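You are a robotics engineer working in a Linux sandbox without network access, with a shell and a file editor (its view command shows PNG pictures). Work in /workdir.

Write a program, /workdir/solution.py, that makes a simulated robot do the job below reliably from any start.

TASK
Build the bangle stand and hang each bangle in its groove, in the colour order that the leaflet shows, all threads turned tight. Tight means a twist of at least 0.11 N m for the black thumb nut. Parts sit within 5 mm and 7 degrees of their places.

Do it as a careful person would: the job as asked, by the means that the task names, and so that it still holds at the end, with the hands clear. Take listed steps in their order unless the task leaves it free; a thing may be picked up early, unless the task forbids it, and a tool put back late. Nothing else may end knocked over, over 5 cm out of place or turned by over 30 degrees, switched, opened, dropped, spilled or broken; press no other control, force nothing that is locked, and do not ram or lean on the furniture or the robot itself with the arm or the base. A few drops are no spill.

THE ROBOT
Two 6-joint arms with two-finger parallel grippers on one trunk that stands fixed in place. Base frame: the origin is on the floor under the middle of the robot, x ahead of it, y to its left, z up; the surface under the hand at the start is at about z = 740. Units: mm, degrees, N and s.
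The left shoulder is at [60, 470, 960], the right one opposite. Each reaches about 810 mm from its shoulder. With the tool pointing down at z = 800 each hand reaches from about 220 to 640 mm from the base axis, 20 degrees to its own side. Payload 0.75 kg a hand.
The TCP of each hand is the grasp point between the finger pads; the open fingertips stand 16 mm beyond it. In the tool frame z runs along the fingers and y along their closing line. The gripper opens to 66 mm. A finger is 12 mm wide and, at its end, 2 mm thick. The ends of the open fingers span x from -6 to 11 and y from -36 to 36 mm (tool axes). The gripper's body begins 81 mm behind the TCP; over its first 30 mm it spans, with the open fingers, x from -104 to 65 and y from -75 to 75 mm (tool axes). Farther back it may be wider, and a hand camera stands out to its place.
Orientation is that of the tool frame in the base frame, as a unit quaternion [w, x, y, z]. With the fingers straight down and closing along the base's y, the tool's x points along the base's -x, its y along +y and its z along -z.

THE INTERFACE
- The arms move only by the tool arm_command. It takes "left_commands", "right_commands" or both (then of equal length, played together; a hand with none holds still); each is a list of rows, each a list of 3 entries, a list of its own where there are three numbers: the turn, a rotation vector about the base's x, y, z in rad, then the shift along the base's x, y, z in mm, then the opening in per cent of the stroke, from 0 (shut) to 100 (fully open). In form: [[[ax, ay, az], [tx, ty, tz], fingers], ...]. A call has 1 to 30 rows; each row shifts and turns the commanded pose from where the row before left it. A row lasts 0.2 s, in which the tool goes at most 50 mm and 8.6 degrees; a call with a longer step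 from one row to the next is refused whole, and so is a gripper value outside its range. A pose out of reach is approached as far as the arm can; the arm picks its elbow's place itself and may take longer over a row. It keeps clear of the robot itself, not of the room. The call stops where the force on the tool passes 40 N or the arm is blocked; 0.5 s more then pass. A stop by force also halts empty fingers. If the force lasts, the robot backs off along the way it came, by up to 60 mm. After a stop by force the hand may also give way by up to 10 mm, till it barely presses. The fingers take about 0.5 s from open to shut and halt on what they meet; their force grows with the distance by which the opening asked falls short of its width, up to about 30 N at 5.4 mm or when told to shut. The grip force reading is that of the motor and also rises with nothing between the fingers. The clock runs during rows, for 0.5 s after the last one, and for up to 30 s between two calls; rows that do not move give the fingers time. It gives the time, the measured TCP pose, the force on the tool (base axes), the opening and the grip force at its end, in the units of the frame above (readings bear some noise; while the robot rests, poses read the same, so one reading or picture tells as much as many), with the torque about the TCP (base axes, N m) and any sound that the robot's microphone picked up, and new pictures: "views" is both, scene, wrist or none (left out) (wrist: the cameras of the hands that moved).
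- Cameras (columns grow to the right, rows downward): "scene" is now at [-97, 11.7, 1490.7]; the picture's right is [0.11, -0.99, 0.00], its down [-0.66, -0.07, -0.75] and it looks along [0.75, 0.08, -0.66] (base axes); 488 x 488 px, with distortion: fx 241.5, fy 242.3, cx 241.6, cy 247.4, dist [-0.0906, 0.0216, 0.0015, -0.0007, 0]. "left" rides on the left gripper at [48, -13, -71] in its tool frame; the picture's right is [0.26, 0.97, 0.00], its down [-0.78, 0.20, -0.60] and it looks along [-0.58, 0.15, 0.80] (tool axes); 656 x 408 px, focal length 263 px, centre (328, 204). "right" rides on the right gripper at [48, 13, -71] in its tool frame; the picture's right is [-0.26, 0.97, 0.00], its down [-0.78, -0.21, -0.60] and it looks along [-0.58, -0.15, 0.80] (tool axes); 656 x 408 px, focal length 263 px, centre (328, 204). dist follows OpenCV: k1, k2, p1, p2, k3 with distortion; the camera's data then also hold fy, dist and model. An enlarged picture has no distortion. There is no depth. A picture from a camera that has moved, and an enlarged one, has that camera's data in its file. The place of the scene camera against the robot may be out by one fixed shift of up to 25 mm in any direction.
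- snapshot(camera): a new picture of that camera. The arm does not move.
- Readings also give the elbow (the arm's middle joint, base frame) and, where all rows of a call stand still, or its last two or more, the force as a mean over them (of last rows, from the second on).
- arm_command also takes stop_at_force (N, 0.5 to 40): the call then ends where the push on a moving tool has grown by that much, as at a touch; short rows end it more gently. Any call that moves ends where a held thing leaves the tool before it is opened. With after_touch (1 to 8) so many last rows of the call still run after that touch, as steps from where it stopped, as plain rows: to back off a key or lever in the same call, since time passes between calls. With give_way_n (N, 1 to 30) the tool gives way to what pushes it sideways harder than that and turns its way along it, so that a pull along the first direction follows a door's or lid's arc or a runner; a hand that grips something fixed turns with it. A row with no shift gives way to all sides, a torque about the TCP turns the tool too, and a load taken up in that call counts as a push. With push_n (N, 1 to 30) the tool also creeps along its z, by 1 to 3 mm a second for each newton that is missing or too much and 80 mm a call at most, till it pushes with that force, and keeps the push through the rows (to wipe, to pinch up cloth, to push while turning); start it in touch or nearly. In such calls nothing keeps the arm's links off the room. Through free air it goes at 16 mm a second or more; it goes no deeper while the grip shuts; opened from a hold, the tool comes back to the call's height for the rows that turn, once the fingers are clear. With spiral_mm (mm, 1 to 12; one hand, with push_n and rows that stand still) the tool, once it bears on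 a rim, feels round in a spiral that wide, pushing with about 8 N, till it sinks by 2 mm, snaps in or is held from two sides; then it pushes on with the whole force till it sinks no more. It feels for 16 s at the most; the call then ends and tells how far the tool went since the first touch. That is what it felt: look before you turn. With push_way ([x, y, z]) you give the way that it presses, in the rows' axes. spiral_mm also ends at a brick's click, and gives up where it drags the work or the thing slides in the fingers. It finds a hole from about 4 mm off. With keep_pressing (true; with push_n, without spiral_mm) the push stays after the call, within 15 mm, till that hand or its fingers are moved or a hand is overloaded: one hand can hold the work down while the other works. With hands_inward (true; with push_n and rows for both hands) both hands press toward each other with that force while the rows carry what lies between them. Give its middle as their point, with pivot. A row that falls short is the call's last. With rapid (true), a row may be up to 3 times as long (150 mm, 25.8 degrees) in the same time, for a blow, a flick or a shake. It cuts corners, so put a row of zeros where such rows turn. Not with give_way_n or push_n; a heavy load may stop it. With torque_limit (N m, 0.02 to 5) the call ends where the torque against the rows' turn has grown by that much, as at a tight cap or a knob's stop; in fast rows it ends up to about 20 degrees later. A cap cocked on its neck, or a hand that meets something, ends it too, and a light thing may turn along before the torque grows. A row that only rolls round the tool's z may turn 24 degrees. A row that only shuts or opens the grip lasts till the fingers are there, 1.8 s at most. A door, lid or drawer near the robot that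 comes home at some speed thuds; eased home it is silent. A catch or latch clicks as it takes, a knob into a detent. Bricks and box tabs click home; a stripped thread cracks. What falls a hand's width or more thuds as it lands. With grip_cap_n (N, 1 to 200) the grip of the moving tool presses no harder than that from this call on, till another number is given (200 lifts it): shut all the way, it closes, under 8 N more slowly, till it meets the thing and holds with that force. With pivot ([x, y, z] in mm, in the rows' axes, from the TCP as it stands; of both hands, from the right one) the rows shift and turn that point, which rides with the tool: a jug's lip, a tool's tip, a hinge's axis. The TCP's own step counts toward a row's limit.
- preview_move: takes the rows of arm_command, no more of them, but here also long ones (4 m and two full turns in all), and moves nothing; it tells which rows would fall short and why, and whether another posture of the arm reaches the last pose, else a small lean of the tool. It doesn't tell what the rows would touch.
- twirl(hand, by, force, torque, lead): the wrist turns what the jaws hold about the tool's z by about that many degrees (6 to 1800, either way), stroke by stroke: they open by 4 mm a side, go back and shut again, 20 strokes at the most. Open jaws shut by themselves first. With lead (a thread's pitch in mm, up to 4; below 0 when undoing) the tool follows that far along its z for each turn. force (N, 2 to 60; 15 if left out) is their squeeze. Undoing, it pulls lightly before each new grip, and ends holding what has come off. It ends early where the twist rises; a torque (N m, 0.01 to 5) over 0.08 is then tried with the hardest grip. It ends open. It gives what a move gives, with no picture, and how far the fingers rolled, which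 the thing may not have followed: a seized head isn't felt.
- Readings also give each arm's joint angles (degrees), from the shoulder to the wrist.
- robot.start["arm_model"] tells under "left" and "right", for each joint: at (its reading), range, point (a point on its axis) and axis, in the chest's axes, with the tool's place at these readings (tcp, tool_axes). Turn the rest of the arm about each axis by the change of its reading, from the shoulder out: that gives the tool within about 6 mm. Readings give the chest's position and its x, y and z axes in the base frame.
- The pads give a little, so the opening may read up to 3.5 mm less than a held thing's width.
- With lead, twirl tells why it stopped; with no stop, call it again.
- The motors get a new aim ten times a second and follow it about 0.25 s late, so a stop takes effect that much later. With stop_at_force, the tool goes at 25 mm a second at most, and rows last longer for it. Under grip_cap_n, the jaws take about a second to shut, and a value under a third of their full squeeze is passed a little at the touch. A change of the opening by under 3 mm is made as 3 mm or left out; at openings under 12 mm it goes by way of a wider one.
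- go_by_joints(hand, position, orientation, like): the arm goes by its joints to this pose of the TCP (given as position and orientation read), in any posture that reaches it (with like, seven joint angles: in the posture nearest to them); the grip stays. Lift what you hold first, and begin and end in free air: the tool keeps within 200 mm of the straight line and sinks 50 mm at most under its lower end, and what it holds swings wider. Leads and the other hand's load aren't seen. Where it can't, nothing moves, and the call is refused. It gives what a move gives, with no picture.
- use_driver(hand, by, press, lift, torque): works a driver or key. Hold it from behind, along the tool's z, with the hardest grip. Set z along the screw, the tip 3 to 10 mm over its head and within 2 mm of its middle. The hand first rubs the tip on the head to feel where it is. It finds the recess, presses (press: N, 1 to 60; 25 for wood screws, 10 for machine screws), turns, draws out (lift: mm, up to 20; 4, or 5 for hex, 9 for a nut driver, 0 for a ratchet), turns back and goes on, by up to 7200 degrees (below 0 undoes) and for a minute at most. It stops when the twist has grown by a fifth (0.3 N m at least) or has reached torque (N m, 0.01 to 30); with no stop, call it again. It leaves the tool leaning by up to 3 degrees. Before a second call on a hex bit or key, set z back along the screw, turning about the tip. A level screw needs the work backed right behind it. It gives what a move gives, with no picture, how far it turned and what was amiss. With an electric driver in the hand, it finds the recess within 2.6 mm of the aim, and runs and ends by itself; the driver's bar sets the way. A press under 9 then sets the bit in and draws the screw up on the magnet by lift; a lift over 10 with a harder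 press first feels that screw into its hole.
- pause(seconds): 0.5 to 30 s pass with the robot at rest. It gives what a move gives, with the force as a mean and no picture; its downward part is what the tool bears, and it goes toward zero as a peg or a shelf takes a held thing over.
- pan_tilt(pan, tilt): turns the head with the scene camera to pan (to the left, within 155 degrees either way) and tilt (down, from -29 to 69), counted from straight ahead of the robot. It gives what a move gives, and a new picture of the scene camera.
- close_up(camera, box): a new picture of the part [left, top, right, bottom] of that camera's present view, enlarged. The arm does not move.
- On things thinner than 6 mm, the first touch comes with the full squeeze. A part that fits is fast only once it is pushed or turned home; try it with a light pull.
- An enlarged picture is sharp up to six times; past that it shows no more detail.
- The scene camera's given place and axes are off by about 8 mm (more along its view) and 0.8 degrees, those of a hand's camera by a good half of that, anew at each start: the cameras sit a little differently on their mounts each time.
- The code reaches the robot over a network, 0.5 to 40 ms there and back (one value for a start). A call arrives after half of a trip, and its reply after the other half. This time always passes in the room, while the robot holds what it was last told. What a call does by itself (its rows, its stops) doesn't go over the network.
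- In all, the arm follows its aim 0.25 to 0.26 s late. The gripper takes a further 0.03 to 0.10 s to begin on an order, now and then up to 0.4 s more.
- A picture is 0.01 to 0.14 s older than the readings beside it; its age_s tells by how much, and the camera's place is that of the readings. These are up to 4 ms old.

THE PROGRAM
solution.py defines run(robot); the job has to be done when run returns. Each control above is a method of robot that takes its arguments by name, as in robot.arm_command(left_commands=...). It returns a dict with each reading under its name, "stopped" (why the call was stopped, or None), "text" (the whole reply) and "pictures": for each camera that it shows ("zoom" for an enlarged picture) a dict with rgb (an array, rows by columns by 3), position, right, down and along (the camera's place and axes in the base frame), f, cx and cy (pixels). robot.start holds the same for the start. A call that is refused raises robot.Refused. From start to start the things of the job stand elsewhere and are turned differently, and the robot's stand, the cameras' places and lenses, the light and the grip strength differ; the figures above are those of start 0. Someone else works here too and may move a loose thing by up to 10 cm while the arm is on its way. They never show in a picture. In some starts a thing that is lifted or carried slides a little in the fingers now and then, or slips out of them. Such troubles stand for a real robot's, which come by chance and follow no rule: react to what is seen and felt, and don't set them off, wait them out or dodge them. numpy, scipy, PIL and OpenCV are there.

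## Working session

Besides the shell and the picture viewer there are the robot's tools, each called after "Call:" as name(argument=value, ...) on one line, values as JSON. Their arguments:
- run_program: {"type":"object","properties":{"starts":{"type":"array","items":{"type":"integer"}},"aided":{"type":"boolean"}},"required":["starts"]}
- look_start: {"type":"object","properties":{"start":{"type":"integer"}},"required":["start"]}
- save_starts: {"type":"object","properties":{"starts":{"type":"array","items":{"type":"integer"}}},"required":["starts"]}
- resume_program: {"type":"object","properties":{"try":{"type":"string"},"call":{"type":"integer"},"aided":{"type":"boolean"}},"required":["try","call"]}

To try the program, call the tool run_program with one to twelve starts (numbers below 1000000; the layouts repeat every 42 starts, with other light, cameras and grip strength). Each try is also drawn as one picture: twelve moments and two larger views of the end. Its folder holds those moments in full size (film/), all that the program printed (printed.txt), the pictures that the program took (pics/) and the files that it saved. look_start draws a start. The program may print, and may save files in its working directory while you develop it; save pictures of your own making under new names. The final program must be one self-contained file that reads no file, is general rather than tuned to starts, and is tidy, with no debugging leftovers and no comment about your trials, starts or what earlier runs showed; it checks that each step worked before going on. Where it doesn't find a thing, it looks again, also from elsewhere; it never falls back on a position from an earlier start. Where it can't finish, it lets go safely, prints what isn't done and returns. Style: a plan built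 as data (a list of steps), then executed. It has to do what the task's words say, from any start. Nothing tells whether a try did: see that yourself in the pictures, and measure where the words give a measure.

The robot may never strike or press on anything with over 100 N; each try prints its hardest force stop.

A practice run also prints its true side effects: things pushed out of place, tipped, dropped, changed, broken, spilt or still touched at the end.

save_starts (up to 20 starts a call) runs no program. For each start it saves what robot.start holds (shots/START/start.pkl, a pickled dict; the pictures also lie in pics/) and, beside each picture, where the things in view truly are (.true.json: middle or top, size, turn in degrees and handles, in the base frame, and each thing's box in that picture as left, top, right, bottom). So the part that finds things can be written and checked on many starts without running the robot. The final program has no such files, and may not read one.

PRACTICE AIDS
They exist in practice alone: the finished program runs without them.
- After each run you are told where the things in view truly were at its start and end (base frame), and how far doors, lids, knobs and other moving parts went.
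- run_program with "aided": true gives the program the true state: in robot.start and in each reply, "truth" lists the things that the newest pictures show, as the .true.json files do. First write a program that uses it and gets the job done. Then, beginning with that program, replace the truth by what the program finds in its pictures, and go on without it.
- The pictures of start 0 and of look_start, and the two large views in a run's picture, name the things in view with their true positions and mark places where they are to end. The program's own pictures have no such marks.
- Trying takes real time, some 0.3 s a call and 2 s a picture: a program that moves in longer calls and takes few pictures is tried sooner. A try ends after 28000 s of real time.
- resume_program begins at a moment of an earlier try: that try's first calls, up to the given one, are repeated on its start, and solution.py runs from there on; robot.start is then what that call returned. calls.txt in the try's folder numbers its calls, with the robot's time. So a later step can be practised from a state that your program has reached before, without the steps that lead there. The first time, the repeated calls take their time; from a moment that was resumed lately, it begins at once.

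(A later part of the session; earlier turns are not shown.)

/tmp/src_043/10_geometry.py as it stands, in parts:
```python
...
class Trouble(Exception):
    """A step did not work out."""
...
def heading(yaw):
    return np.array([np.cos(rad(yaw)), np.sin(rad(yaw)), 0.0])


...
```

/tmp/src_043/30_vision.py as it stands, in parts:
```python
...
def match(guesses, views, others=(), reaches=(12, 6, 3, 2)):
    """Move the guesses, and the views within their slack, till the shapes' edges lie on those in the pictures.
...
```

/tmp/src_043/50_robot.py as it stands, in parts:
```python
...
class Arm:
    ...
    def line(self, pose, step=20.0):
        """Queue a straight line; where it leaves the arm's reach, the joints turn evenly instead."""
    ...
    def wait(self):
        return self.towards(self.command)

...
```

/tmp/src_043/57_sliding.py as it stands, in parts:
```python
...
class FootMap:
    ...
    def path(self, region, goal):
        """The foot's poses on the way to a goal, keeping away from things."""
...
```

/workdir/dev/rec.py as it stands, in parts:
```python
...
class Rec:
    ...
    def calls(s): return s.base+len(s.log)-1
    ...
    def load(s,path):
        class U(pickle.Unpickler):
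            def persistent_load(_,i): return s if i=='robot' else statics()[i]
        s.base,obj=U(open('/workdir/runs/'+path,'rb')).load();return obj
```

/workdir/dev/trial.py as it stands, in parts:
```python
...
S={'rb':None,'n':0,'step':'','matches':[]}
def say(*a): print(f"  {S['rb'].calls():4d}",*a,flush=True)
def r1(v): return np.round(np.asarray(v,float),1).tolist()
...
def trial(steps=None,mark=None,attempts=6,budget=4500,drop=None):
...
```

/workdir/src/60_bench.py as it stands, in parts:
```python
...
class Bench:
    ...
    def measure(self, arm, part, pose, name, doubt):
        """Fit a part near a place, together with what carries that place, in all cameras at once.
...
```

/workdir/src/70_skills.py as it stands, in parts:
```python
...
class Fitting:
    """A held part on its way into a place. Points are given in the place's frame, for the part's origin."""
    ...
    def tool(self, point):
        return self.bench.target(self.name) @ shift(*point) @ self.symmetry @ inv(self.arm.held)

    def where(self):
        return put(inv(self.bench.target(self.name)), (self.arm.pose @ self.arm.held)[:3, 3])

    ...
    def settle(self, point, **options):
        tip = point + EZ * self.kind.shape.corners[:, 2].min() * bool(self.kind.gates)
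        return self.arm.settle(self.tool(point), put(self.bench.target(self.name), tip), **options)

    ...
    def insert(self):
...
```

```bash
cd /workdir; cat > dev/t_spiral.py <<'EOF'
import sys;sys.path.insert(0,'/workdir/dev')
from trial import *
def feel(self,width):
    c=S['rb'].calls();P=self.pose
    try: self.wait().wait().go(free=False,push_n=8,push_way=[0,0,-1],spiral_mm=width)
    finally: say('feel',r1((self.pose-P)[:3,3]),'|',S['rb'].log[-1][2]['text'].split('\n')[0][:400],'| t',S['rb'].log[-1][2]['t']-S['rb'].log[-2][2]['t'])
    P=self.pose;self.wait().go(free=False);say('after',r1((self.pose-P)[:3,3]),S['rb'].log[-1][2][self.hand+'_contact_force'])
Arm.feel=feel
def enter(self,gate):
    for offset in [2.5*heading(S['rng'].uniform(0,360))]+[0*EX]*3:
        self.arm.line(self.tool((gate + 4) * EZ), 6).go()
        self.settle((gate + 3) * EZ, within=1.2, weights=(1, 1, 0.6), tries=3)
        self.measure()
        self.settle(offset + (gate + 1.5) * EZ, within=0.5, turn_within=1.0, weights=(1, 1, 0.35))
        self.settle(offset + (gate - 5) * EZ, within=0.6, turn_within=1.5, weights=(1, 1, 0.4), tries=4, free=False)
        if self.where()[2] >= gate - 3:
            say('ON RIM',self.name,gate,r1(self.where()));self.arm.feel(4);say('FELT',r1(self.where()));self.measure()
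        if self.where()[2] < gate - 3:
            return
    raise Trouble('does not go in')
Fitting.enter=enter
EOF
cat > solution.py <<'EOF'
import sys; sys.path.insert(0,'/workdir/dev')
from t_spiral import trial
run=trial(budget=1500,steps=lambda i,st:i<=13)
EOF
cat dev/lib.py
```

```text
"dev: the library as a module"
import glob
import os
for _f in sorted(glob.glob('/workdir/src/*.py')):
  if os.path.basename(_f)<os.environ.get('UPTO','99'): exec(compile(open(_f).read(),_f,'exec'))
np.set_printoptions(precision=2,suppress=True,linewidth=170)
def draw(view,items=(),fit=None,sc=1,others=()):
    im=cv2.resize(np.clip(view.image,0,255).astype(np.uint8)[...,::-1],None,fx=sc,fy=sc,interpolation=cv2.INTER_CUBIC)
    def dot(u,c):
        u=(u+.5)*sc-.5
        if np.abs(u).max()<5000: cv2.circle(im,(int(round(u[0]*8)),int(round(u[1]*8))),5,c,-1,cv2.LINE_AA,3)
    for shape,pose in items:
        for sk in shape.skins:
            for r in visible_edges(shape,sk,pose,view,others,0): dot(view.project(put(pose,r[:3])),(0,0,255))
        if not shape.skins:
            for p in shape.points: dot(view.project(put(pose,p)),(255,0,0))
    return im
def montage(ims,n,out='/tmp/m.png',sc=1):
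    H=max(i.shape[0] for i in ims);W=max(i.shape[1] for i in ims);o=np.zeros(((len(ims)+n-1)//n*H,n*W,3),np.uint8)
    for k,i in enumerate(ims): o[k//n*H:k//n*H+i.shape[0],k%n*W:k%n*W+i.shape[1]]=i
    cv2.imwrite(out,o if sc==1 else cv2.resize(o,None,fx=sc,fy=sc,interpolation=cv2.INTER_AREA))
def grid(view,pose,half,step,tick=5,gain=1.):
    c,ok=view.plan(pose,half,step);im=np.ascontiguousarray(np.clip(c*ok[...,None]*gain,0,255).astype(np.uint8)[...,::-1])
    ov=im.copy()
    for x in np.arange(-(half[0]//tick)*tick,half[0],tick):
        u=int(round((x+half[0])/step));cv2.line(ov,(u,0),(u,im.shape[0]),(0,255,0) if x else (0,0,255),1)
        if x%(2*tick)==0:cv2.putText(im,'%d'%x,(u+1,10),0,.35,(255,255,255),1)
    for y in np.arange(-(half[1]//tick)*tick,half[1],tick):
        u=int(round((y+half[1])/step));cv2.line(ov,(0,u),(im.shape[1],u),(0,255,0) if y else (0,0,255),1)
        if y%(2*tick)==0:cv2.putText(im,'%d'%y,(0,u-1),0,.35,(255,255,255),1)
    return cv2.addWeighted(im,.75,ov,.25,0)
def tri(*pairs):
    A=np.zeros((3,3));b=np.zeros(3)
    for v,u in pairs:
        d=unit(v.rays(u));P=np.eye(3)-np.outer(d,d);A+=P;b+=P@v.eye
    return np.linalg.solve(A,b)
def truth(s):
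    import json
    return json.load(open(glob.glob(f'/workdir/shots/{s%42}/pics/*scene*.true.json')[0]))['things']
```

Call:
run_program(starts=[316,329,310,313])

```text
start 316: the program ran to its end; ended at 218 s after 258 calls; force stops 1, the hardest at 40 N; side effects: bs sign is still touched; bs bangle blue is still touched; picture: runs/044_start316/film.png
truly, at the start (base frame, mm): bangle stand foot middle [552.0, -26.0, 752.0], turned 82.0 degrees; price sign middle [644.0, -313.0, 772.0], turned -89.0 degrees; short post middle [660.0, 244.0, 801.0], turned -84.0 degrees; long velvet roll middle [434.0, 201.0, 764.0], turned -97.0 degrees; red bangle middle [551.0, -252.0, 777.0], turned -89.0 degrees; orange bangle middle [458.0, -169.0, 777.0], turned -89.0 degrees; yellow bangle middle [461.0, -337.0, 777.0], turned -89.0 degrees; green bangle middle [552.0, -294.0, 777.0], turned -89.0 degrees; middling post middle [645.0, 379.0, 826.0], turned -84.0 degrees; long velvet roll middle [517.0, 296.0, 764.0], turned -84.0 degrees; teal bangle middle [459.0, -253.0, 777.0], turned -89.0 degrees; blue bangle middle [550.0, -168.0, 777.0], turned -89.0 degrees; purple bangle middle [553.0, -336.0, 777.0], turned -89.0 degrees; pink bangle middle [459.0, -211.0, 777.0], turned -89.0 degrees; tall post middle [652.0, 312.0, 851.0], turned -84.0 degrees; short velvet roll middle [589.0, 336.0, 764.0], turned 100.0 degrees
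truly, at the end (base frame, mm): bangle stand foot middle [477.0, 11.0, 752.0], turned -33.0 degrees; price sign middle [421.0, -70.0, 798.0], turned -33.0 degrees; short post middle [660.0, 244.0, 801.0], turned -84.0 degrees; long velvet roll middle [408.0, 205.0, 759.0], turned -99.0 degrees; red bangle middle [552.0, -252.0, 777.0], turned -89.0 degrees; orange bangle middle [459.0, -169.0, 777.0], turned -89.0 degrees; yellow bangle middle [461.0, -337.0, 777.0], turned -89.0 degrees; green bangle middle [553.0, -294.0, 777.0], turned -89.0 degrees; middling post middle [645.0, 379.0, 826.0], turned -84.0 degrees; long velvet roll middle [517.0, 296.0, 764.0], turned -84.0 degrees; teal bangle middle [460.0, -253.0, 777.0], turned -89.0 degrees; blue bangle middle [551.0, -164.0, 778.0], turned -89.0 degrees; purple bangle middle [553.0, -336.0, 777.0], turned -89.0 degrees; pink bangle middle [459.0, -211.0, 777.0], turned -89.0 degrees; tall post middle [652.0, 312.0, 851.0], turned -84.0 degrees; short velvet roll middle [589.0, 336.0, 764.0], turned 100.0 degrees
set the foot where both arms reach it: the foot is not in sight
put the sign: the sign does not go home
put the sign: the right arm was stopped: stopped in row 1 (right hand): the force on the t
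put the sign: there is no room to put the sign down
GAVE UP
put the short post: there is no room to put the sign down
real 450

start 329: the program ran to its end; ended at 949 s after 765 calls; force stops 0; side effects: none; picture: runs/044_start329/film.png
truly, at the start (base frame, mm): bangle stand foot middle [558.0, 53.0, 752.0], turned -79.0 degrees; price sign middle [642.0, -269.0, 772.0], turned -89.0 degrees; short post middle [633.0, 311.0, 801.0], turned -98.0 degrees; long velvet roll middle [397.0, 402.0, 760.0], turned 84.0 degrees; red bangle middle [549.0, -210.0, 777.0], turned -89.0 degrees; orange bangle middle [455.0, -128.0, 777.0], turned -89.0 degrees; yellow bangle middle [459.0, -296.0, 777.0], turned -89.0 degrees; green bangle middle [550.0, -252.0, 777.0], turned -89.0 degrees; middling post middle [651.0, 445.0, 826.0], turned -98.0 degrees; long velvet roll middle [530.0, 483.0, 764.0], turned -97.0 degrees; teal bangle middle [457.0, -212.0, 777.0], turned -89.0 degrees; blue bangle middle [547.0, -126.0, 777.0], turned -89.0 degrees; purple bangle middle [551.0, -294.0, 777.0], turned -89.0 degrees; pink bangle middle [456.0, -170.0, 777.0], turned -89.0 degrees; tall post middle [642.0, 378.0, 851.0], turned -98.0 degrees; short velvet roll middle [569.0, 388.0, 764.0], turned -98.0 degrees
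truly, at the end (base frame, mm): bangle stand foot middle [443.0, 72.0, 752.0], turned -25.0 degrees; price sign middle [399.0, -23.0, 777.0], turned -25.0 degrees; short post middle [416.0, 13.0, 797.0], turned 155.0 degrees; long velvet roll middle [450.0, 86.0, 870.0], turned 155.0 degrees; red bangle middle [551.0, -208.0, 778.0], turned -88.0 degrees; orange bangle middle [457.0, -128.0, 778.0], turned -88.0 degrees; yellow bangle middle [461.0, -296.0, 778.0], turned -88.0 degrees; green bangle middle [552.0, -250.0, 778.0], turned -88.0 degrees; middling post middle [450.0, 86.0, 822.0], turned -115.0 degrees; long velvet roll middle [416.0, 13.0, 820.0], turned -26.0 degrees; teal bangle middle [459.0, -212.0, 778.0], turned -88.0 degrees; blue bangle middle [549.0, -124.0, 777.0], turned -88.0 degrees; purple bangle middle [553.0, -292.0, 778.0], turned -88.0 degrees; pink bangle middle [459.0, -170.0, 777.0], turned -88.0 degrees; tall post middle [484.0, 158.0, 847.0], turned -115.0 degrees; short velvet roll middle [483.0, 158.0, 920.0], turned -25.0 degrees
put the short post: the left arm was stopped: stopped in row 2 (left hand): it sank and be
put the middling post: the left arm was stopped: stopped in row 2 (left hand): it sank and
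put the top nut: the right arm was stopped: stopped in row 2 (right hand): it sank and bea
put the top nut: the nut is not
OUT OF TIME
real 1690

start 310: the program ran to its end; ended at 432 s after 466 calls; force stops 0; side effects: bs post0 is still touched; picture: runs/044_start310/film.png
truly, at the start (base frame, mm): bangle stand foot middle [428.0, 78.0, 752.0], turned 16.0 degrees; price sign middle [495.0, -277.0, 772.0], turned -90.0 degrees; short post middle [519.0, 296.0, 801.0], turned -91.0 degrees; long velvet roll middle [282.0, 397.0, 762.0], turned 90.0 degrees; red bangle middle [403.0, -215.0, 777.0], turned -90.0 degrees; orange bangle middle [311.0, -131.0, 777.0], turned -90.0 degrees; yellow bangle middle [311.0, -299.0, 777.0], turned -90.0 degrees; green bangle middle [403.0, -257.0, 777.0], turned -90.0 degrees; middling post middle [521.0, 432.0, 826.0], turned -91.0 degrees; long velvet roll middle [384.0, 366.0, 764.0], turned -91.0 degrees; teal bangle middle [311.0, -215.0, 777.0], turned -90.0 degrees; blue bangle middle [403.0, -131.0, 777.0], turned -90.0 degrees; purple bangle middle [403.0, -299.0, 777.0], turned -90.0 degrees; pink bangle middle [311.0, -173.0, 777.0], turned -90.0 degrees; tall post middle [520.0, 364.0, 851.0], turned -91.0 degrees; short velvet roll middle [440.0, 397.0, 764.0], turned 80.0 degrees
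truly, at the end (base frame, mm): bangle stand foot middle [377.0, 77.0, 752.0], turned -32.0 degrees; price sign middle [321.0, -12.0, 777.0], turned -32.0 degrees; short post middle [348.0, 16.0, 815.0], turned 58.0 degrees; long velvet roll middle [282.0, 397.0, 762.0], turned 90.0 degrees; red bangle middle [399.0, -215.0, 778.0], turned -90.0 degrees; orange bangle middle [309.0, -130.0, 778.0], turned -90.0 degrees; yellow bangle middle [308.0, -298.0, 778.0], turned -90.0 degrees; green bangle middle [399.0, -257.0, 777.0], turned -90.0 degrees; middling post middle [521.0, 432.0, 826.0], turned -91.0 degrees; long velvet roll middle [384.0, 366.0, 764.0], turned -91.0 degrees; teal bangle middle [310.0, -214.0, 777.0], turned -90.0 degrees; blue bangle middle [399.0, -131.0, 778.0], turned -90.0 degrees; purple bangle middle [398.0, -299.0, 778.0], turned -90.0 degrees; pink bangle middle [308.0, -172.0, 778.0], turned -90.0 degrees; tall post middle [520.0, 364.0, 851.0], turned -91.0 degrees; short velvet roll middle [440.0, 397.0, 764.0], turned 80.0 degrees
set the foot where both arms reach it: something is in the way of the right hand
put the sign: the sign sits 6.4 mm and 8.2 degrees from its place
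put the sign: the right arm was stopped: stopped in row 2 (right hand): it sank and bears 
put the short post: the short post sits 15.8 mm and 2.6 degrees from its place
put the short post: the short post is no longer where it was
put the short post: the left arm was stopped: stopped in row 2 (left hand): it sank and be
put the short post: the short post does not go home
GAVE UP
real 803

start 313: the program ran to its end; ended at 681 s after 625 calls; force stops 0; side effects: none; picture: runs/044_start313/film.png
truly, at the start (base frame, mm): bangle stand foot middle [516.0, 137.0, 752.0], turned -86.0 degrees; price sign middle [549.0, -250.0, 772.0], turned -86.0 degrees; short post middle [547.0, 295.0, 801.0], turned -88.0 degrees; long velvet roll middle [315.0, 448.0, 764.0], turned 94.0 degrees; red bangle middle [453.0, -195.0, 777.0], turned -86.0 degrees; orange bangle middle [355.0, -118.0, 777.0], turned -86.0 degrees; yellow bangle middle [368.0, -286.0, 777.0], turned -86.0 degrees; green bangle middle [456.0, -237.0, 777.0], turned -86.0 degrees; middling post middle [544.0, 431.0, 826.0], turned -88.0 degrees; long velvet roll middle [410.0, 359.0, 764.0], turned -88.0 degrees; teal bangle middle [361.0, -202.0, 777.0], turned -86.0 degrees; blue bangle middle [447.0, -111.0, 777.0], turned -86.0 degrees; purple bangle middle [459.0, -279.0, 777.0], turned -86.0 degrees; pink bangle middle [358.0, -160.0, 777.0], turned -86.0 degrees; tall post middle [546.0, 363.0, 851.0], turned -88.0 degrees; short velvet roll middle [457.0, 449.0, 764.0], turned 90.0 degrees
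truly, at the end (base frame, mm): bangle stand foot middle [393.0, 76.0, 752.0], turned -24.0 degrees; price sign middle [350.0, -20.0, 777.0], turned -24.0 degrees; long velvet roll middle [366.0, 17.0, 820.0], turned -24.0 degrees; red bangle middle [456.0, -195.0, 777.0], turned -85.0 degrees; orange bangle middle [357.0, -119.0, 778.0], turned -85.0 degrees; yellow bangle middle [371.0, -286.0, 777.0], turned -86.0 degrees; green bangle middle [459.0, -237.0, 777.0], turned -85.0 degrees; middling post middle [399.0, 90.0, 822.0], turned -114.0 degrees; long velvet roll middle [399.0, 90.0, 870.0], turned -24.0 degrees; teal bangle middle [364.0, -203.0, 778.0], turned -86.0 degrees; blue bangle middle [449.0, -111.0, 777.0], turned -85.0 degrees; purple bangle middle [463.0, -279.0, 777.0], turned -85.0 degrees; pink bangle middle [361.0, -161.0, 777.0], turned -85.0 degrees; tall post middle [431.0, 163.0, 847.0], turned -114.0 degrees; short velvet roll middle [431.0, 163.0, 920.0], turned 156.0 degrees; white bangle middle [368.0, -244.0, 777.0], turned -86.0 degrees
put the sign: the right arm was stopped: stopped in row 2 (right hand): it sank and bears 
put the sign: the sign does not go home
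put the short post: the left arm was stopped: stopped in row 2 (left hand): it sank and be
put the middling post: the left arm was stopped: stopped in row 2 (left hand): it sank and
put the top nut: the nut is no longer where it was
put the top nut: the right arm was stopped: stopped in row 2 (right hand): it sank and bea
real 1345
```

```bash
cd /workdir/runs; for s in 316 329 310 313; do echo "## $s"; grep -n -E "ON RIM|feel|FELT|after|^Trying|^==" 044_start$s/log.txt | grep -v "^.*== [0-5] " | cut -c1-330; done
```

```text
## 316
75:Trying to set the foot where both arms reach it: the foot is not in sight
90:== 6 put the sign in its place (call 169, sim 164, real 322, cpu 44)
110:Trying to put the sign in its place: the sign does not go home
114:Trying to put the sign in its place: the right arm was stopped: stopped in row 1 (right hand): the force on the tool passed its limit at 40 N (the readings are from after the stop); the commanded pose is now the measured one
115:Trying to put the sign in its place: there is no room to put the sign down
116:Trying to put the sign in its place: there is no room to put the sign down
117:Trying to put the sign in its place: there is no room to put the sign down
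118:Trying to put the sign in its place: there is no room to put the sign down
120:== 7 put the short post in its place (call 253, sim 215, real 441, cpu 50)
121:Trying to put the short post in its place: there is no room to put the sign down
122:Trying to put the short post in its place: there is no room to put the sign down
123:Trying to put the short post in its place: there is no room to put the sign down
124:Trying to put the short post in its place: there is no room to put the sign down
125:Trying to put the short post in its place: there is no room to put the sign down
126:Trying to put the short post in its place: there is no room to put the sign down
## 329
63:== 6 put the sign in its place (call 105, sim 112, real 214, cpu 36)
80:== 7 put the short post in its place (call 153, sim 152, real 282, cpu 39)
93:   185 ON RIM short post 18.0 [-1.4, -0.6, 16.2]
94:   186 feel [-1.7, 1.3, -17.1] | t: 194.9 | t 6.200000000000017
95:Trying to put the short post in its place: the left arm was stopped: stopped in row 2 (left hand): it sank and bears again, or is held from two sides; the commanded pose is now the measured one
101:== 8 put the middling post in its place (call 211, sim 205, real 376, cpu 43)
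113:   242 ON RIM middling post 18.0 [1.0, -4.3, 19.3]
114:   243 feel [-6.7, 1.7, -18.8] | t: 244.7 | t 10.5
115:Trying to put the middling post in its place: the left arm was stopped: stopped in row 2 (left hand): it sank and bears again, or is held from two sides; the commanded pose is now the measured one
121:== 9 put the tall post in its place (call 263, sim 253, real 466, cpu 47)
131:   290 ON RIM tall post 18.0 [0.5, 0.3, 17.1]
132:   291 feel [3.4, -2.4, -18.7] | t: 294.0 | t 18.19999999999999
133:   292 after [0.0, 0.0, 0.0] [0.1, -0.8, 9.4]
134:   292 FELT [-0.7, -6.8, -1.5]
138:== 10 put the low roll in its place (call 305, sim 300, real 557, cpu 51)
157:== 11 put the middle roll in its place (call 357, sim 350, real 642, cpu 55)
175:== 12 put the top roll in its place (call 413, sim 406, real 744, cpu 59)
193:== 13 put the top nut in its place (call 457, sim 444, real 816, cpu 63)
216:   509 ON RIM top nut 11.0 [0.0, -1.9, 10.6]
217:   510 feel [0.8, 2.0, -5.9] | t: 539.9 | t 3.2999999999999545
218:Trying to put the top nut in its place: the right arm was stopped: stopped in row 2 (right hand): it sank and bears again, or is held from two sides; the commanded pose is now the measured one
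223:Trying to put the top nut in its place: the nut is not in its place
## 310
53:Trying to set the foot where both arms reach it: something is in the way of the right hand
64:== 6 put the sign in its place (call 113, sim 116, real 215, cpu 36)
78:   140 ON RIM sign 9.0 [-0.3, -0.8, 8.4]
79:   141 feel [-2.4, 0.7, -4.3] | t: 161.8 | t 16.80000000000001
80:   142 after [0.0, 0.0, 0.0] [-0.7, 1.5, 7.0]
81:   142 FELT [-0.8, 1.8, 4.1]
88:Trying to put the sign in its place: the sign sits 6.4 mm and 8.2 degrees from its place
101:   205 ON RIM sign 9.0 [0.9, -2.6, 9.9]
102:   206 feel [-4.1, 1.0, -5.4] | t: 215.3 | t 7.700000000000017
103:Trying to put the sign in its place: the right arm was stopped: stopped in row 2 (right hand): it sank and bears again, or is held from two sides; the commanded pose is now the measured one
111:== 7 put the short post in its place (call 237, sim 231, real 421, cpu 43)
124:   270 ON RIM short post 18.0 [-1.2, -4.7, 18.6]
125:   271 feel [-0.2, 1.1, -1.7] | t: 280.1 | t 17.100000000000023
126:   272 after [-0.2, -0.2, 0.1] [0.3, 2.8, 9.8]
127:   272 FELT [-1.2, -5.1, 17.1]
133:   292 ON RIM short post 18.0 [-0.9, -0.1, 15.2]
134:   293 feel [-2.7, 3.0, -14.7] | t: 310.6 | t 18.200000000000045
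135:   294 after [0.0, -0.0, -0.1] [5.4, -6.6, 8.9]
136:   294 FELT [-0.5, 1.8, 0.7]
141:Trying to put the short post in its place: the short post sits 15.8 mm and 2.6 degrees from its place
145:Trying to put the short post in its place: the short post is no longer where it was
168:   358 ON RIM short post 18.0 [0.3, -3.8, 15.2]
169:   359 feel [-6.5, 2.7, -14.0] | t: 382.3 | t 12.5
170:Trying to put the short post in its place: the left arm was stopped: stopped in row 2 (left hand): it sank and bears again, or is held from two sides; the commanded pose is now the measured one
177:Trying to put the short post in its place: the short post does not go home
188:Trying to put the short post in its place: the short post does not go home
195:Trying to put the short post in its place: the short post does not go home
## 313
64:== 6 put the sign in its place (call 109, sim 110, real 214, cpu 33)
79:   146 ON RIM sign 9.0 [4.5, -0.7, 10.1]
80:   147 feel [-4.3, -7.4, -9.0] | t: 155.2 | t 11.399999999999977
81:Trying to put the sign in its place: the right arm was stopped: stopped in row 2 (right hand): it sank and bears again, or is held from two sides; the commanded pose is now the measured one
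85:Trying to put the sign in its place: the sign does not go home
91:   179 ON RIM sign 9.0 [-0.3, 0.9, 8.0]
92:   180 feel [-2.8, -0.5, -3.4] | t: 186.0 | t 17.0
93:   181 after [-0.1, 0.0, 0.0] [6.1, 4.3, 5.9]
94:   181 FELT [-1.6, 3.3, 4.6]
97:Trying to put the sign in its place: the sign does not go home
103:   211 ON RIM sign 9.0 [-1.1, 0.4, 7.0]
104:   212 feel [0.5, 0.9, -6.3] | t: 219.1 | t 17.69999999999999
105:   213 after [0.0, -0.0, -0.1] [-2.0, 1.3, 11.6]
106:   213 FELT [0.3, 0.1, 0.7]
110:== 7 put the short post in its place (call 226, sim 225, real 434, cpu 39)
124:   257 ON RIM short post 18.0 [-0.7, 0.8, 17.1]
125:   258 feel [0.4, -1.2, -16.7] | t: 256.3 | t 3.0
126:Trying to put the short post in its place: the left arm was stopped: stopped in row 2 (left hand): it sank and bears again, or is held from two sides; the commanded pose is now the measured one
132:== 8 put the middling post in its place (call 283, sim 266, real 510, cpu 43)
144:   311 ON RIM middling post 18.0 [-0.3, 1.0, 17.6]
145:   312 feel [1.4, -1.1, -16.7] | t: 295.6 | t 2.8000000000000114
146:Trying to put the middling post in its place: the left arm was stopped: stopped in row 2 (left hand): it sank and bears again, or is held from two sides; the commanded pose is now the measured one
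152:== 9 put the tall post in its place (call 337, sim 305, real 589, cpu 47)
165:== 10 put the low roll in its place (call 376, sim 336, real 640, cpu 50)
177:   407 ON RIM low roll 44.0 [1.9, -0.6, 42.1]
178:   408 feel [0.3, -2.1, -43.3] | t: 385.4 | t 20.0
179:   409 after [-0.0, -0.0, -0.0] [0.0, 1.4, 8.3]
180:   409 FELT [-0.1, -1.9, -1.1]
184:== 11 put the middle roll in its place (call 422, sim 391, real 755, cpu 55)
203:== 12 put the top roll in its place (call 478, sim 450, real 857, cpu 61)
220:== 13 put the top nut in its place (call 527, sim 489, real 938, cpu 65)
225:Trying to put the top nut in its place: the nut is no longer where it was
252:   587 ON RIM top nut 11.0 [3.3, 1.0, 11.0]
253:   588 feel [3.0, -1.9, -1.6] | t: 661.2 | t 18.800000000000068
254:   589 after [-0.0, 0.0, 0.1] [-1.1, -1.2, 9.4]
255:   589 FELT [3.0, -2.9, 10.0]
261:   609 ON RIM top nut 11.0 [1.7, 1.6, 10.4]
262:   610 feel [1.4, -0.3, -6.2] | t: 675.9 | t 2.5
263:Trying to put the top nut in its place: the right arm was stopped: stopped in row 2 (right hand): it sank and bears again, or is held from two sides; the commanded pose is now the measured one
```

```bash
cd /workdir/runs; sed -n 48,120p 044_start316/log.txt | cut -c1-210
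```

```text
== 5 set the foot where both arms reach it (call 77, sim 82, real 160, cpu 27)
    78 slide left [112.1, -5.1, 8.7] to [547.1, 3.0] 142.5 6
    79 travel left [438.2, -5.7, 816.2] tilt 15 q [47, 55, 49, 13, 67, 125] off [1.1, -3.0, 5.3]
    83 settle [-1.5, -0.7, -0.2] -> [-0.8, 0.1, 0.1] 0.5 n 1 
    86 settle [0.7, 0.9, 1.3] -> [0.8, -0.4, 0.5] 0.7 n 2 
    87 grip 16.6
    89 foot [553.5, -31.7] 170.6 0.96 vs expected [1.2, 0.1]
    91 foot [569.7, -3.0] 157.5 0.98 vs expected [0.5, 0.0]
    93 foot [566.6, 15.6] 146.2 1.0 vs expected [2.3, 1.1]
    95 foot [560.1, 16.4] 143.9 1.0 vs expected [0.2, 0.1]
    97 foot [558.4, 15.2] 144.0 0.99 vs expected [1.2, 0.3]
    99 foot [548.1, 6.8] 144.7 0.99 vs expected [3.8, 2.3]
   101 foot [541.3, 0.8] 144.7 0.99 vs expected [5.0, 2.7]
   104 foot [541.9, 1.5] 144.5 1.0 vs expected [1.0, 0.2]
   104 slide left [112.1, -0.1, 10.1] to [491.9, 1.5] 62.0 14
   105 travel left [443.9, 57.1, 817.6] tilt 15 q [51, 56, 48, -15, 82, 108] off [0.8, 2.1, 0.7]
   110 settle [0.4, -1.5, 2.2] -> [-0.1, 0.7, 0.9] 0.5 n 2 
   114 settle [0.4, -1.8, 0.8] -> [-0.0, -1.6, 1.2] 0.5 n 3 NO
   115 grip 16.6
   117 foot [552.0, 5.8] 136.8 0.92 vs expected [2.7, 0.4]
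   119 foot [583.9, 9.1] 122.0 1.0 vs expected [0.9, 0.3]
   121 foot [587.9, 18.4] 109.4 0.99 vs expected [2.0, 0.7]
   123 foot [562.1, 9.2] 94.8 1.0 vs expected [3.9, 2.2]
   125 foot [534.9, 4.2] 85.0 1.0 vs expected [0.8, 0.4]
   127 foot [503.6, 7.8] 70.2 0.98 vs expected [1.8, 0.9]
   129 foot [492.0, 6.1] 62.3 0.96 vs expected [0.8, 0.2]
   131 foot [492.4, 5.3] 61.6 0.97 vs expected [0.4, 0.2]
Trying to set the foot where both arms reach it: the foot is not in sight
   140 travel left [290.0, 440.0, 1060.0] tilt 0 q [6, -23, 112, 0, 90, 6] off [0.7, 0.3, 4.8]
   141 foot [491.4, 28.3] 65.1 0.79 vs expected [23.0, 3.4]
   142 foot [491.4, 28.3] 65.1 0.14 vs expected [0.0, 0.0]
   142 slide right [-96.1, -2.7, 9.0] to [471.4, -1.7] 57.6 3
   143 travel right [453.3, -60.0, 818.0] tilt 0 q [46, 57, 42, 3, 81, 68] off [-0.1, 0.8, 4.9]
   144 foot [491.4, 28.3] 65.1 0.16 vs expected [0.0, 0.0]
   149 settle [1.1, -0.6, -0.1] -> [-1.6, -1.4, -0.5] 1.0 n 3 NO
   153 settle [-1.1, -0.5, 1.4] -> [-0.9, 2.2, -0.2] 0.7 n 3 NO
   154 grip 46.8
   156 foot [485.0, 11.9] 51.9 0.99 vs expected [3.8, 1.0]
   158 foot [466.6, 1.6] 56.8 0.99 vs expected [0.5, 0.2]
   160 foot [466.1, 0.3] 57.6 0.99 vs expected [0.1, 0.1]
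   162 foot [467.0, -1.8] 58.4 0.99 vs expected [0.1, 0.1]
   166 foot [471.3, -0.6] 57.8 0.99 vs expected [0.8, 0.1]
== 6 put the sign in its place (call 169, sim 164, real 322, cpu 44)
   170 travel left [419.7, 287.0, 1036.3] tilt 44 q [7, -2, 108, 46, 64, -84] off [0.5, 2.5, -0.9]
   172 sight left True 0.96 252 chg [1.2, 0.0] res [[0.7, 0.0]]
   173 travel right [634.6, -341.7, 841.8] tilt 17 q [8, 50, 53, 17, 68, 92] off [2.4, -1.2, 4.6]
   174 sight_part [-0.2, -1.1, -0.5] 0.2 1.0 70
   177 settle [-1.1, 1.3, -1.1] -> [0.0, -0.6, -0.8] 0.7 n 2 
   181 settle [-0.7, -0.6, -1.4] -> [2.2, -0.1, 2.9] 0.5 n 3 NO
   182 grip 3.6
   184 grip 2.9
   186 travel right [420.0, -92.3, 832.9] tilt 15 q [41, 48, 60, 17, 77, 66] off [-1.7, 1.4, -1.0]
   190 measure [(0.81, 231), (0.98, 315)] chg [3.4, 1.1] at [1.2, 3.3, 24.7] [0.2, 0.7, 0.7] drift [1.5, 0.5, 0.8] par [0.3, 0.1]
   192 settle [1.4, 2.4, 4.0] -> [0.1, 1.1, 0.4] 0.1 n 1 
   195 measure [(0.89, 250), (0.99, 304)] chg [0.8, 0.1] at [0.8, 0.6, 13.2] [-0.0, -0.1, -0.1] drift [1.4, 0.7, 0.9] par [0.2, 0.0]
   200 settle [-0.9, 3.4, 2.7] -> [-0.2, 0.1, -0.6] 1.0 n 5 
   204 settle [-0.2, 0.1, 5.9] -> [-3.5, 3.1, 0.5] 1.7 n 4 NO
   209 measure [(0.73, 130), (0.99, 310)] chg [5.3, 7.1] at [-0.0, -1.9, 4.5] [-6.9, 1.0, 0.3] drift [1.4, 0.6, 0.7] par [0.1, 0.0]
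   214 measure [(0.76, 144), (0.99, 304)] chg [5.3, 7.5] at [-0.1, -1.7, 4.6] [-7.0, -0.3, 0.5] drift [1.4, 0.6, 0.7] par [0.1, 0.0]
   219 measure [(0.69, 132), (0.98, 299)] chg [4.5, 6.5] at [-0.2, -1.7, 4.6] [-7.0, 1.5, 0.3] drift [1.7, 0.5, 0.8] par [0.2, 0.0]
   224 measure [(0.69, 128), (0.97, 303)] chg [5.1, 7.0] at [-0.1, -1.2, 4.1] [-5.5, 2.1, 0.6] drift [1.2, 0.6, 0.5] par [0.2, 0.0]
   229 measure [(0.71, 132), (0.97, 301)] chg [4.0, 6.1] at [0.0, -2.1, 4.6] [-7.4, -1.0, 0.5] drift [1.4, 0.5, 0.6] par [0.1, 0.0]
Trying to put the sign in its place: the sign does not go home
   234 measure [(0.69, 135), (0.97, 298)] chg [1.0, 1.5] at [-0.3, -2.3, 5.6] [-8.8, -0.8, 0.3] drift [1.0, 0.5, 0.6] par [0.1, 0.0]
   238 settle [-1.7, 5.1, 13.2] -> [0.8, 6.6, 14.4] 1.3 n 3 NO
   241 measure [(0.76, 210), (0.97, 329)] chg [1.9, 3.3] at [7.3, 2.2, 26.4] [-0.3, -4.0, -1.4] drift [1.3, 0.8, 0.4] par [0.6, 0.2]
Trying to put the sign in its place: the right arm was stopped: stopped in row 1 (right hand): the force on the tool passed its limit at 40 N (the readings are from after the stop); the commanded pose is now th
Trying to put the sign in its place: there is no room to put the sign down
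Trying to put the sign in its place: there is no room to put the sign down
Trying to put the sign in its place: there is no room to put the sign down
Trying to put the sign in its place: there is no room to put the sign down
GAVE UP
== 7 put the short post in its place (call 253, sim 215, real 441, cpu 50)
```

```bash
cd /workdir/runs; sed -n 111,205p 044_start310/log.txt | cut -c1-190
```

```text
== 7 put the short post in its place (call 237, sim 231, real 421, cpu 43)
   238 travel right [401.6, -220.3, 1036.3] tilt 44 q [23, 0, 107, 45, 60, -82] off [1.0, -0.2, -0.6]
   240 sight right True 1.0 220 chg [1.4, 0.2] res [[1.0, 0.1]]
   241 travel left [543.8, 253.4, 849.7] tilt 20 q [30, 44, 64, -18, 84, -55] off [0.5, -0.7, 4.9]
   242 sight_part [-1.8, 0.0, 2.5] 1.3 0.74 29
   244 settle [-0.7, 0.7, 1.3] -> [-0.4, 0.5, -0.8] 0.6 n 1 
   248 settle [0.8, -0.4, 1.4] -> [-0.2, 0.9, -0.3] 0.2 n 3 
   249 grip 14.9
   252 travel left [375.1, -3.1, 841.4] tilt 20 q [49, 42, 71, 21, 64, 102] off [2.0, -0.3, 0.5]
   256 measure [(0.84, 125), (1.0, 452)] chg [2.0, 1.3] at [2.1, -3.4, 37.6] [-0.4, -1.1, -0.0] drift [1.5, 0.5, 0.8] par [0.4, 0.0]
   260 measure [(0.83, 112), (1.0, 413)] chg [0.5, 0.2] at [-0.4, -0.3, 21.6] [-0.0, -0.4, -0.2] drift [1.5, 0.4, 0.8] par [0.0, 0.0]
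   266 settle [-2.0, 1.0, 2.1] -> [0.7, -0.5, 0.9] 1.0 n 6 NO
   270 settle [0.7, -0.4, 7.4] -> [1.4, -2.0, 5.6] 1.0 n 4 NO
   270 ON RIM short post 18.0 [-1.2, -4.7, 18.6]
   271 feel [-0.2, 1.1, -1.7] | t: 280.1 | t 17.100000000000023
   272 after [-0.2, -0.2, 0.1] [0.3, 2.8, 9.8]
   272 FELT [-1.2, -5.1, 17.1]
   275 measure [(0.77, 108), (1.0, 404)] chg [2.0, 1.2] at [-0.8, -5.7, 18.9] [-2.4, -0.5, 3.3] drift [1.8, 0.6, 1.1] par [0.2, 0.0]
   279 settle [-2.6, -2.0, -2.7] -> [-4.1, -1.7, -0.9] 0.4 n 3 NO
   282 measure [(0.76, 100), (0.99, 398)] chg [0.4, 0.2] at [-3.0, 2.6, 20.2] [-0.4, 0.4, 0.0] drift [1.6, 0.5, 0.9] par [0.1, 0.0]
   288 settle [-3.8, -1.3, 0.7] -> [-0.7, 0.2, -1.2] 1.2 n 6 NO
   292 settle [-0.7, 0.2, 5.3] -> [-0.4, -0.8, 2.2] 1.8 n 4 NO
   292 ON RIM short post 18.0 [-0.9, -0.1, 15.2]
   293 feel [-2.7, 3.0, -14.7] | t: 310.6 | t 18.200000000000045
   294 after [0.0, -0.0, -0.1] [5.4, -6.6, 8.9]
   294 FELT [-0.5, 1.8, 0.7]
   297 measure [(0.68, 58), (1.0, 288)] chg [0.6, 0.9] at [-1.5, -0.5, 0.6] [-3.0, 0.6, -0.2] drift [2.0, 0.3, 1.1] par [1.9, 0.3]
   302 measure [(1.0, 58), (0.99, 282)] chg [1.6, 1.5] at [-1.5, -0.2, 0.4] [-1.5, 0.5, 0.5] drift [1.7, 0.5, 0.7] par [0.3, 0.0]
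   307 measure [(0.15, 41), (0.08, 26)] chg [5.6, 1.5] at [5.2, 2.0, 0.3] [1.4, 0.3, -0.6] drift [0.3, 0.8, 0.4] par [1.2, 0.1]
   308 travel left [355.8, 39.5, 909.1] tilt 19 q [55, 21, 96, 0, 47, 0] off [-2.3, 6.2, -9.5]
Trying to put the short post in its place: the short post sits 15.8 mm and 2.6 degrees from its place
   310 foot [395.7, 58.2] 56.0 1.0 vs expected [12.6, 2.7]
   311 travel left [347.2, 15.1, 851.9] tilt 0 q [58, 38, 74, -1, 69, -65] off [-1.7, 7.8, -4.5]
   312   identify short post [349.1, 17.1, 798.5] 0.36
Trying to put the short post in its place: the short post is no longer where it was
   314 travel left [290.0, 440.0, 1060.0] tilt 0 q [4, -29, 118, 0, 92, 7] off [-3.8, -0.3, -4.7]
   315 travel right [290.0, -430.0, 1060.0] tilt 0 q [16, -25, 115, -1, 89, 15] off [0.4, 0.1, 0.4]
   318   identify short post [363.4, -60.7, 772.0] 0.5
   319   identify short post [280.7, -4.7, 772.0] 0.49
   320   identify short post [496.6, -125.4, 752.0] 0.42
   321   identify short post [304.1, -125.4, 794.6] 0.0
   322   identify short post [395.0, -53.4, 772.0] 0.5
   322 find short post [349.1, 17.1, 798.5] False
   324 travel right [392.9, -208.8, 1036.3] tilt 44 q [25, -1, 108, 44, 58, -79] off [-0.9, 0.0, -3.9]
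   326 sight right True 1.0 218 chg [0.5, 0.1] res [[0.7, 0.1]]
   327 travel left [360.3, 6.3, 850.2] tilt 0 q [57, 43, 66, 0, 74, 116] off [-1.9, -0.5, -2.0]
   328 sight_part [-0.4, 1.2, 0.5] 0.7 1.0 135
   332 settle [0.5, -0.9, 2.5] -> [0.9, 0.5, -0.4] 0.4 n 3 
   334 settle [0.5, -1.6, 2.6] -> [-0.1, -0.9, 0.8] 0.5 n 1 
   335 grip 14.9
   338 travel left [361.3, 7.4, 843.0] tilt 0 q [57, 43, 66, 0, 73, 116] off [-0.7, -0.9, -0.2]
   339 foot [395.3, 59.0] 55.7 0.98 vs expected [0.8, 0.3]
   342 measure [(1.0, 149), (0.99, 469)] chg [0.7, 0.6] at [-1.5, -1.9, 37.2] [0.4, 0.0, 0.4] drift [1.3, 0.4, 0.6] par [0.5, 0.0]
   345 settle [-0.0, 1.2, -0.4] -> [-0.7, 0.0, -0.3] 0.2 n 2 
   348 measure [(0.84, 124), (1.0, 404)] chg [3.8, 0.2] at [-0.2, 0.5, 16.9] [0.1, 0.0, -0.0] drift [1.3, 0.5, 0.4] par [0.1, 0.0]
   354 settle [-3.0, 0.5, -2.6] -> [1.2, -1.4, -0.5] 1.0 n 6 NO
   358 settle [1.2, -1.4, 6.0] -> [0.9, -1.5, 2.2] 0.9 n 4 NO
   358 ON RIM short post 18.0 [0.3, -3.8, 15.2]
   359 feel [-6.5, 2.7, -14.0] | t: 382.3 | t 12.5
Trying to put the short post in its place: the left arm was stopped: stopped in row 2 (left hand): it sank and bears again, or is held from two sides; the commanded pose is now the measured 
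   364 measure [(0.85, 83), (0.99, 293)] chg [1.2, 1.0] at [-1.4, -0.6, 1.2] [-3.2, 0.0, 0.2] drift [1.6, 0.3, 0.8] par [0.7, 0.2]
   369 measure [(0.83, 110), (1.0, 354)] chg [1.0, 0.3] at [-1.2, 0.0, 10.3] [-0.5, 0.4, -0.5] drift [0.9, 0.6, 0.6] par [0.7, 0.5]
   374 measure [(0.81, 92), (0.98, 315)] chg [0.3, 0.4] at [-1.0, 0.2, 6.4] [0.5, -1.2, -0.3] drift [1.1, 0.9, 0.6] par [1.1, 0.5]
   379 measure [(0.83, 95), (1.0, 327)] chg [0.3, 0.2] at [-1.5, -0.2, 5.8] [-1.6, 1.6, -0.6] drift [1.2, 0.9, 0.5] par [1.4, 0.6]
   384 measure [(0.84, 118), (1.0, 401)] chg [0.5, 0.2] at [-2.0, -3.9, 14.5] [0.1, 1.5, 0.1] drift [1.3, 0.5, 0.8] par [0.1, 0.1]
   389 measure [(0.84, 112), (0.99, 377)] chg [0.5, 0.1] at [-2.4, -5.4, 14.2] [-2.5, -0.2, 0.2] drift [1.4, 0.5, 0.5] par [0.3, 0.0]
Trying to put the short post in its place: the short post does not go home
   394 measure [(0.84, 114), (0.98, 378)] chg [0.1, 0.0] at [-2.4, -5.4, 14.3] [-2.5, -0.2, 0.2] drift [1.4, 0.5, 0.5] par [0.1, 0.0]
   398 settle [1.7, -1.1, 4.1] -> [-0.5, -0.3, 2.5] 0.3 n 3 NO
   401 measure [(0.77, 135), (1.0, 428)] chg [0.6, 0.3] at [-0.3, 0.1, 23.1] [0.2, 0.0, 0.1] drift [1.2, 0.5, 0.6] par [0.1, 0.0]
   407 settle [-0.6, 2.3, 3.6] -> [0.9, -0.5, 0.8] 0.3 n 6 NO
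   411 settle [0.9, -0.5, 7.3] -> [0.4, -0.7, 1.2] 0.3 n 4 NO
   416 measure [(0.81, 108), (0.97, 376)] chg [1.7, 1.6] at [-3.1, -4.2, 14.3] [0.1, -0.1, -0.0] drift [1.2, 0.5, 0.6] par [0.2, 0.0]
   421 measure [(0.84, 107), (0.98, 382)] chg [0.3, 0.3] at [-3.4, -6.7, 14.3] [-0.9, -0.7, 0.0] drift [1.2, 0.4, 0.6] par [0.0, 0.0]
   426 measure [(0.83, 110), (0.99, 387)] chg [0.4, 0.6] at [-3.5, -7.4, 14.0] [-2.6, 1.4, 0.0] drift [1.3, 0.5, 0.6] par [0.2, 0.0]
   431 measure [(0.8, 111), (1.0, 386)] chg [1.8, 1.5] at [-3.4, -7.5, 13.7] [-0.9, 0.4, -0.3] drift [1.3, 0.4, 0.6] par [0.0, 0.0]
   436 measure [(0.78, 109), (1.0, 372)] chg [0.8, 0.8] at [-3.4, -7.9, 13.6] [-2.2, -0.3, 0.1] drift [1.3, 0.4, 0.5] par [0.1, 0.0]
Trying to put the short post in its place: the short post does not go home
   441 measure [(0.8, 111), (1.0, 371)] chg [0.3, 0.2] at [-3.2, -7.9, 13.8] [-2.2, -0.4, 0.1] drift [1.1, 0.4, 0.5] par [0.0, 0.0]
   446 measure [(0.8, 113), (0.99, 386)] chg [0.5, 0.5] at [-3.3, -8.1, 13.6] [-2.0, 1.0, 0.1] drift [1.3, 0.4, 0.6] par [0.1, 0.0]
   451 measure [(0.77, 109), (1.0, 382)] chg [0.3, 0.2] at [-3.3, -8.2, 13.6] [-0.5, -0.6, 0.0] drift [1.3, 0.5, 0.6] par [0.1, 0.0]
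   456 measure [(0.79, 112), (1.0, 397)] chg [0.3, 0.2] at [-3.6, -10.0, 13.9] [-2.5, 1.6, 0.1] drift [1.2, 0.4, 0.6] par [0.1, 0.0]
   461 measure [(0.77, 118), (1.0, 391)] chg [1.1, 1.3] at [-3.3, -9.8, 13.5] [-1.1, 0.5, 0.2] drift [1.3, 0.4, 0.5] par [0.0, 0.0]
   466 measure [(0.78, 111), (1.0, 384)] chg [0.5, 0.3] at [-3.3, -10.1, 13.3] [-2.9, 0.0, 0.2] drift [1.3, 0.5, 0.5] par [0.1, 0.0]
Trying to put the short post in its place: the short post does not go home
GAVE UP
real 803
```

```bash
cd /workdir/runs; cat > /tmp/st.py <<'EOF'
import re,glob,numpy as np,sys
rows=[]
for f in sorted(sum((glob.glob(f'/workdir/runs/{p}_*/log.txt') for p in sys.argv[1:]),[])):
    step='';prev=None
    for l in open(f):
        if l.startswith('=='): step=l.split(' (')[0];prev=None
        m=re.match(r'\s+(\d+) settle (\[.*?\]) -> (\[.*?\]) (\S+) n (\d+)',l)
        if m:
            a,b=np.array(eval(m[2])),np.array(eval(m[3]))
            fam=next((k for k in('post','sign','roll','nut') if 'put the' in step and k in step),None)
            if fam and prev is not None and abs((a-prev)[2]-6.5)<.35 and np.abs(a-prev)[:2].max()<.35:
                rows.append((fam,np.hypot(*prev[:2]),b[2]<2,prev[2],f.split('/')[-2]))
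            prev=b
for fam in('post','sign','roll','nut'):
    R=[r for r in rows if r[0]==fam];print(fam,len(R),end=': ')
    for lo,hi in((0,.5),(.5,.8),(.8,1.2),(1.2,1.8),(1.8,9)):
        s=[r[2] for r in R if lo<=r[1]<hi];print(f'{lo}-{hi}: {sum(s)}/{len(s)}',end='  ')
    print()
EOF
python /tmp/st.py 043 042 041 040 039 038; ls | cut -c1-3 | uniq -c | tr '\n' ' '
```

```text
post 179: 0-0.5: 35/82  0.5-0.8: 10/27  0.8-1.2: 13/27  1.2-1.8: 13/28  1.8-9: 7/15  
sign 47: 0-0.5: 21/31  0.5-0.8: 3/6  0.8-1.2: 1/5  1.2-1.8: 0/4  1.8-9: 0/1  
roll 185: 0-0.5: 93/110  0.5-0.8: 25/30  0.8-1.2: 16/21  1.2-1.8: 14/17  1.8-9: 7/7  
nut 69: 0-0.5: 41/44  0.5-0.8: 4/4  0.8-1.2: 8/8  1.2-1.8: 10/10  1.8-9: 2/3  
      1 004       1 005      12 006       1 007       2 008       1 009       1 010       1 011       1 012       1 013       1 014       1 015       1 016       1 017       1 018       1 019       1 020       1 021       1 022       1 023       4 024       1 025       4 026       1 027       4 028       4 029       4 030       1 031       1 032       1 033       1 034       1 035       1 036       8 037       1 038       1 039       1 040       8 041       8 042      12 043       4 044 
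```

```bash
cd /workdir/runs; cat > /tmp/st2.py <<'EOF'
import re,glob,numpy as np,sys,collections
D=collections.defaultdict(list)
for f in sorted(sum((glob.glob(f'/workdir/runs/{p}_*/log.txt') for p in sys.argv[1:]),[])):
    step='';ms=[]
    for l in open(f):
        if l.startswith('=='):
            if 'put the' in step and len(ms)>1 and 'bangle' not in step: D[step.split('put the ')[1].replace(' in its place','')].append(np.r_[ms[-2][:3],ms[-1]])
            step=l.split(' (')[0];ms=[]
        m=re.match(r'\s+(\d+) measure .* at (\[.*?\]) (\[.*?\])',l)
        if m: ms.append(np.r_[eval(m[2]),eval(m[3])])
np.set_printoptions(precision=2,suppress=True,linewidth=170)
for k,v in D.items():
    v=np.array(v);print(f'{k:14}',len(v),'median',np.median(v,0),'mad',1.48*np.median(np.abs(v-np.median(v,0)),0))
EOF
python /tmp/st2.py 043 042 041; cat /workdir/shots/0/pics/*scene*.true.json | python -c "
import json,sys
for t in json.load(sys.stdin)['things'][:4]: print(t)"
```

```text
sign           27 median [-0.3  0.3  0.9 -0.5  0.3  0.8 -0.1  0.5  0. ] mad [0.44 0.44 0.15 0.44 0.3  0.15 0.15 0.3  0.15]
short post     27 median [-1.2  0.   1.  -1.1  0.1  0.8 -0.1  0.   0. ] mad [0.3  0.44 0.59 0.15 0.15 0.15 0.15 0.15 0.3 ]
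middling post  26 median [-0.9   0.    1.2  -0.9   0.05  1.   -0.1   0.1   0.05] mad [0.3  0.15 0.52 0.3  0.07 0.15 0.07 0.15 0.22]
tall post      26 median [-0.6   0.    1.5  -0.7   0.    1.45 -0.1   0.1   0.  ] mad [0.15 0.22 0.52 0.15 0.15 0.22 0.15 0.15 0.15]
low roll       26 median [ 0.2   0.15 -0.1   0.1   0.1   0.05  0.15  0.1   0.2 ] mad [0.3  0.3  0.22 0.37 0.3  0.22 0.22 0.37 0.22]
middle roll    26 median [ 0.    0.1   0.1   0.2   0.1   0.2   0.   -0.1   0.05] mad [0.22 0.22 0.15 0.3  0.15 0.3  0.15 0.3  0.22]
top roll       25 median [ 0.   0.2  0.   0.1  0.1 -0.2  0.  -0.1  0. ] mad [0.15 0.15 0.15 0.15 0.15 0.15 0.15 0.15 0.3 ]
top nut        25 median [0.  0.  4.1 0.  0.1 4.1 0.  1.1 0. ] mad [0.15 0.3  0.15 0.15 0.15 0.15 0.74 1.04 0.  ]
middle nut     23 median [ 0.  -0.1  4.   0.1  0.   4.  -0.1  1.3  0. ] mad [0.3  0.3  0.44 0.15 0.15 0.15 0.59 1.18 0.  ]
low nut        17 median [ 0.  -0.1  4.1  0.   0.   4.   0.1  1.3  0. ] mad [0.3  0.3  0.15 0.15 0.3  0.15 0.74 1.33 0.  ]
{'name': 'bangle stand foot', 'centre': [459.0, 92.0, 752.0], 'size': [160.0, 240.0, 24.0], 'yaw': -87.0, 'tilt': 0, 'foot_top_z': [740.0, 764.0], 'box': [204, 276, 252, 334]}
{'name': 'price sign', 'centre': [526.0, -270.0, 772.0], 'size': [66.0, 4.0, 44.0], 'yaw': -80.0, 'tilt': 0, 'foot_top_z': [750.0, 794.0], 'box': [317, 289, 336, 297]}
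{'name': 'short post', 'centre': [528.0, 290.0, 801.0], 'size': [16.0, 16.0, 102.0], 'yaw': -102.0, 'tilt': 0, 'foot_top_z': [750.0, 852.0], 'box': [179, 265, 187, 283]}
{'name': 'long velvet roll', 'centre': [320.0, 355.0, 764.0], 'size': [210.0, 32.0, 32.0], 'yaw': 91.0, 'tilt': 0, 'foot_top_z': [748.0, 780.0], 'box': [118, 318, 179, 333]}
```

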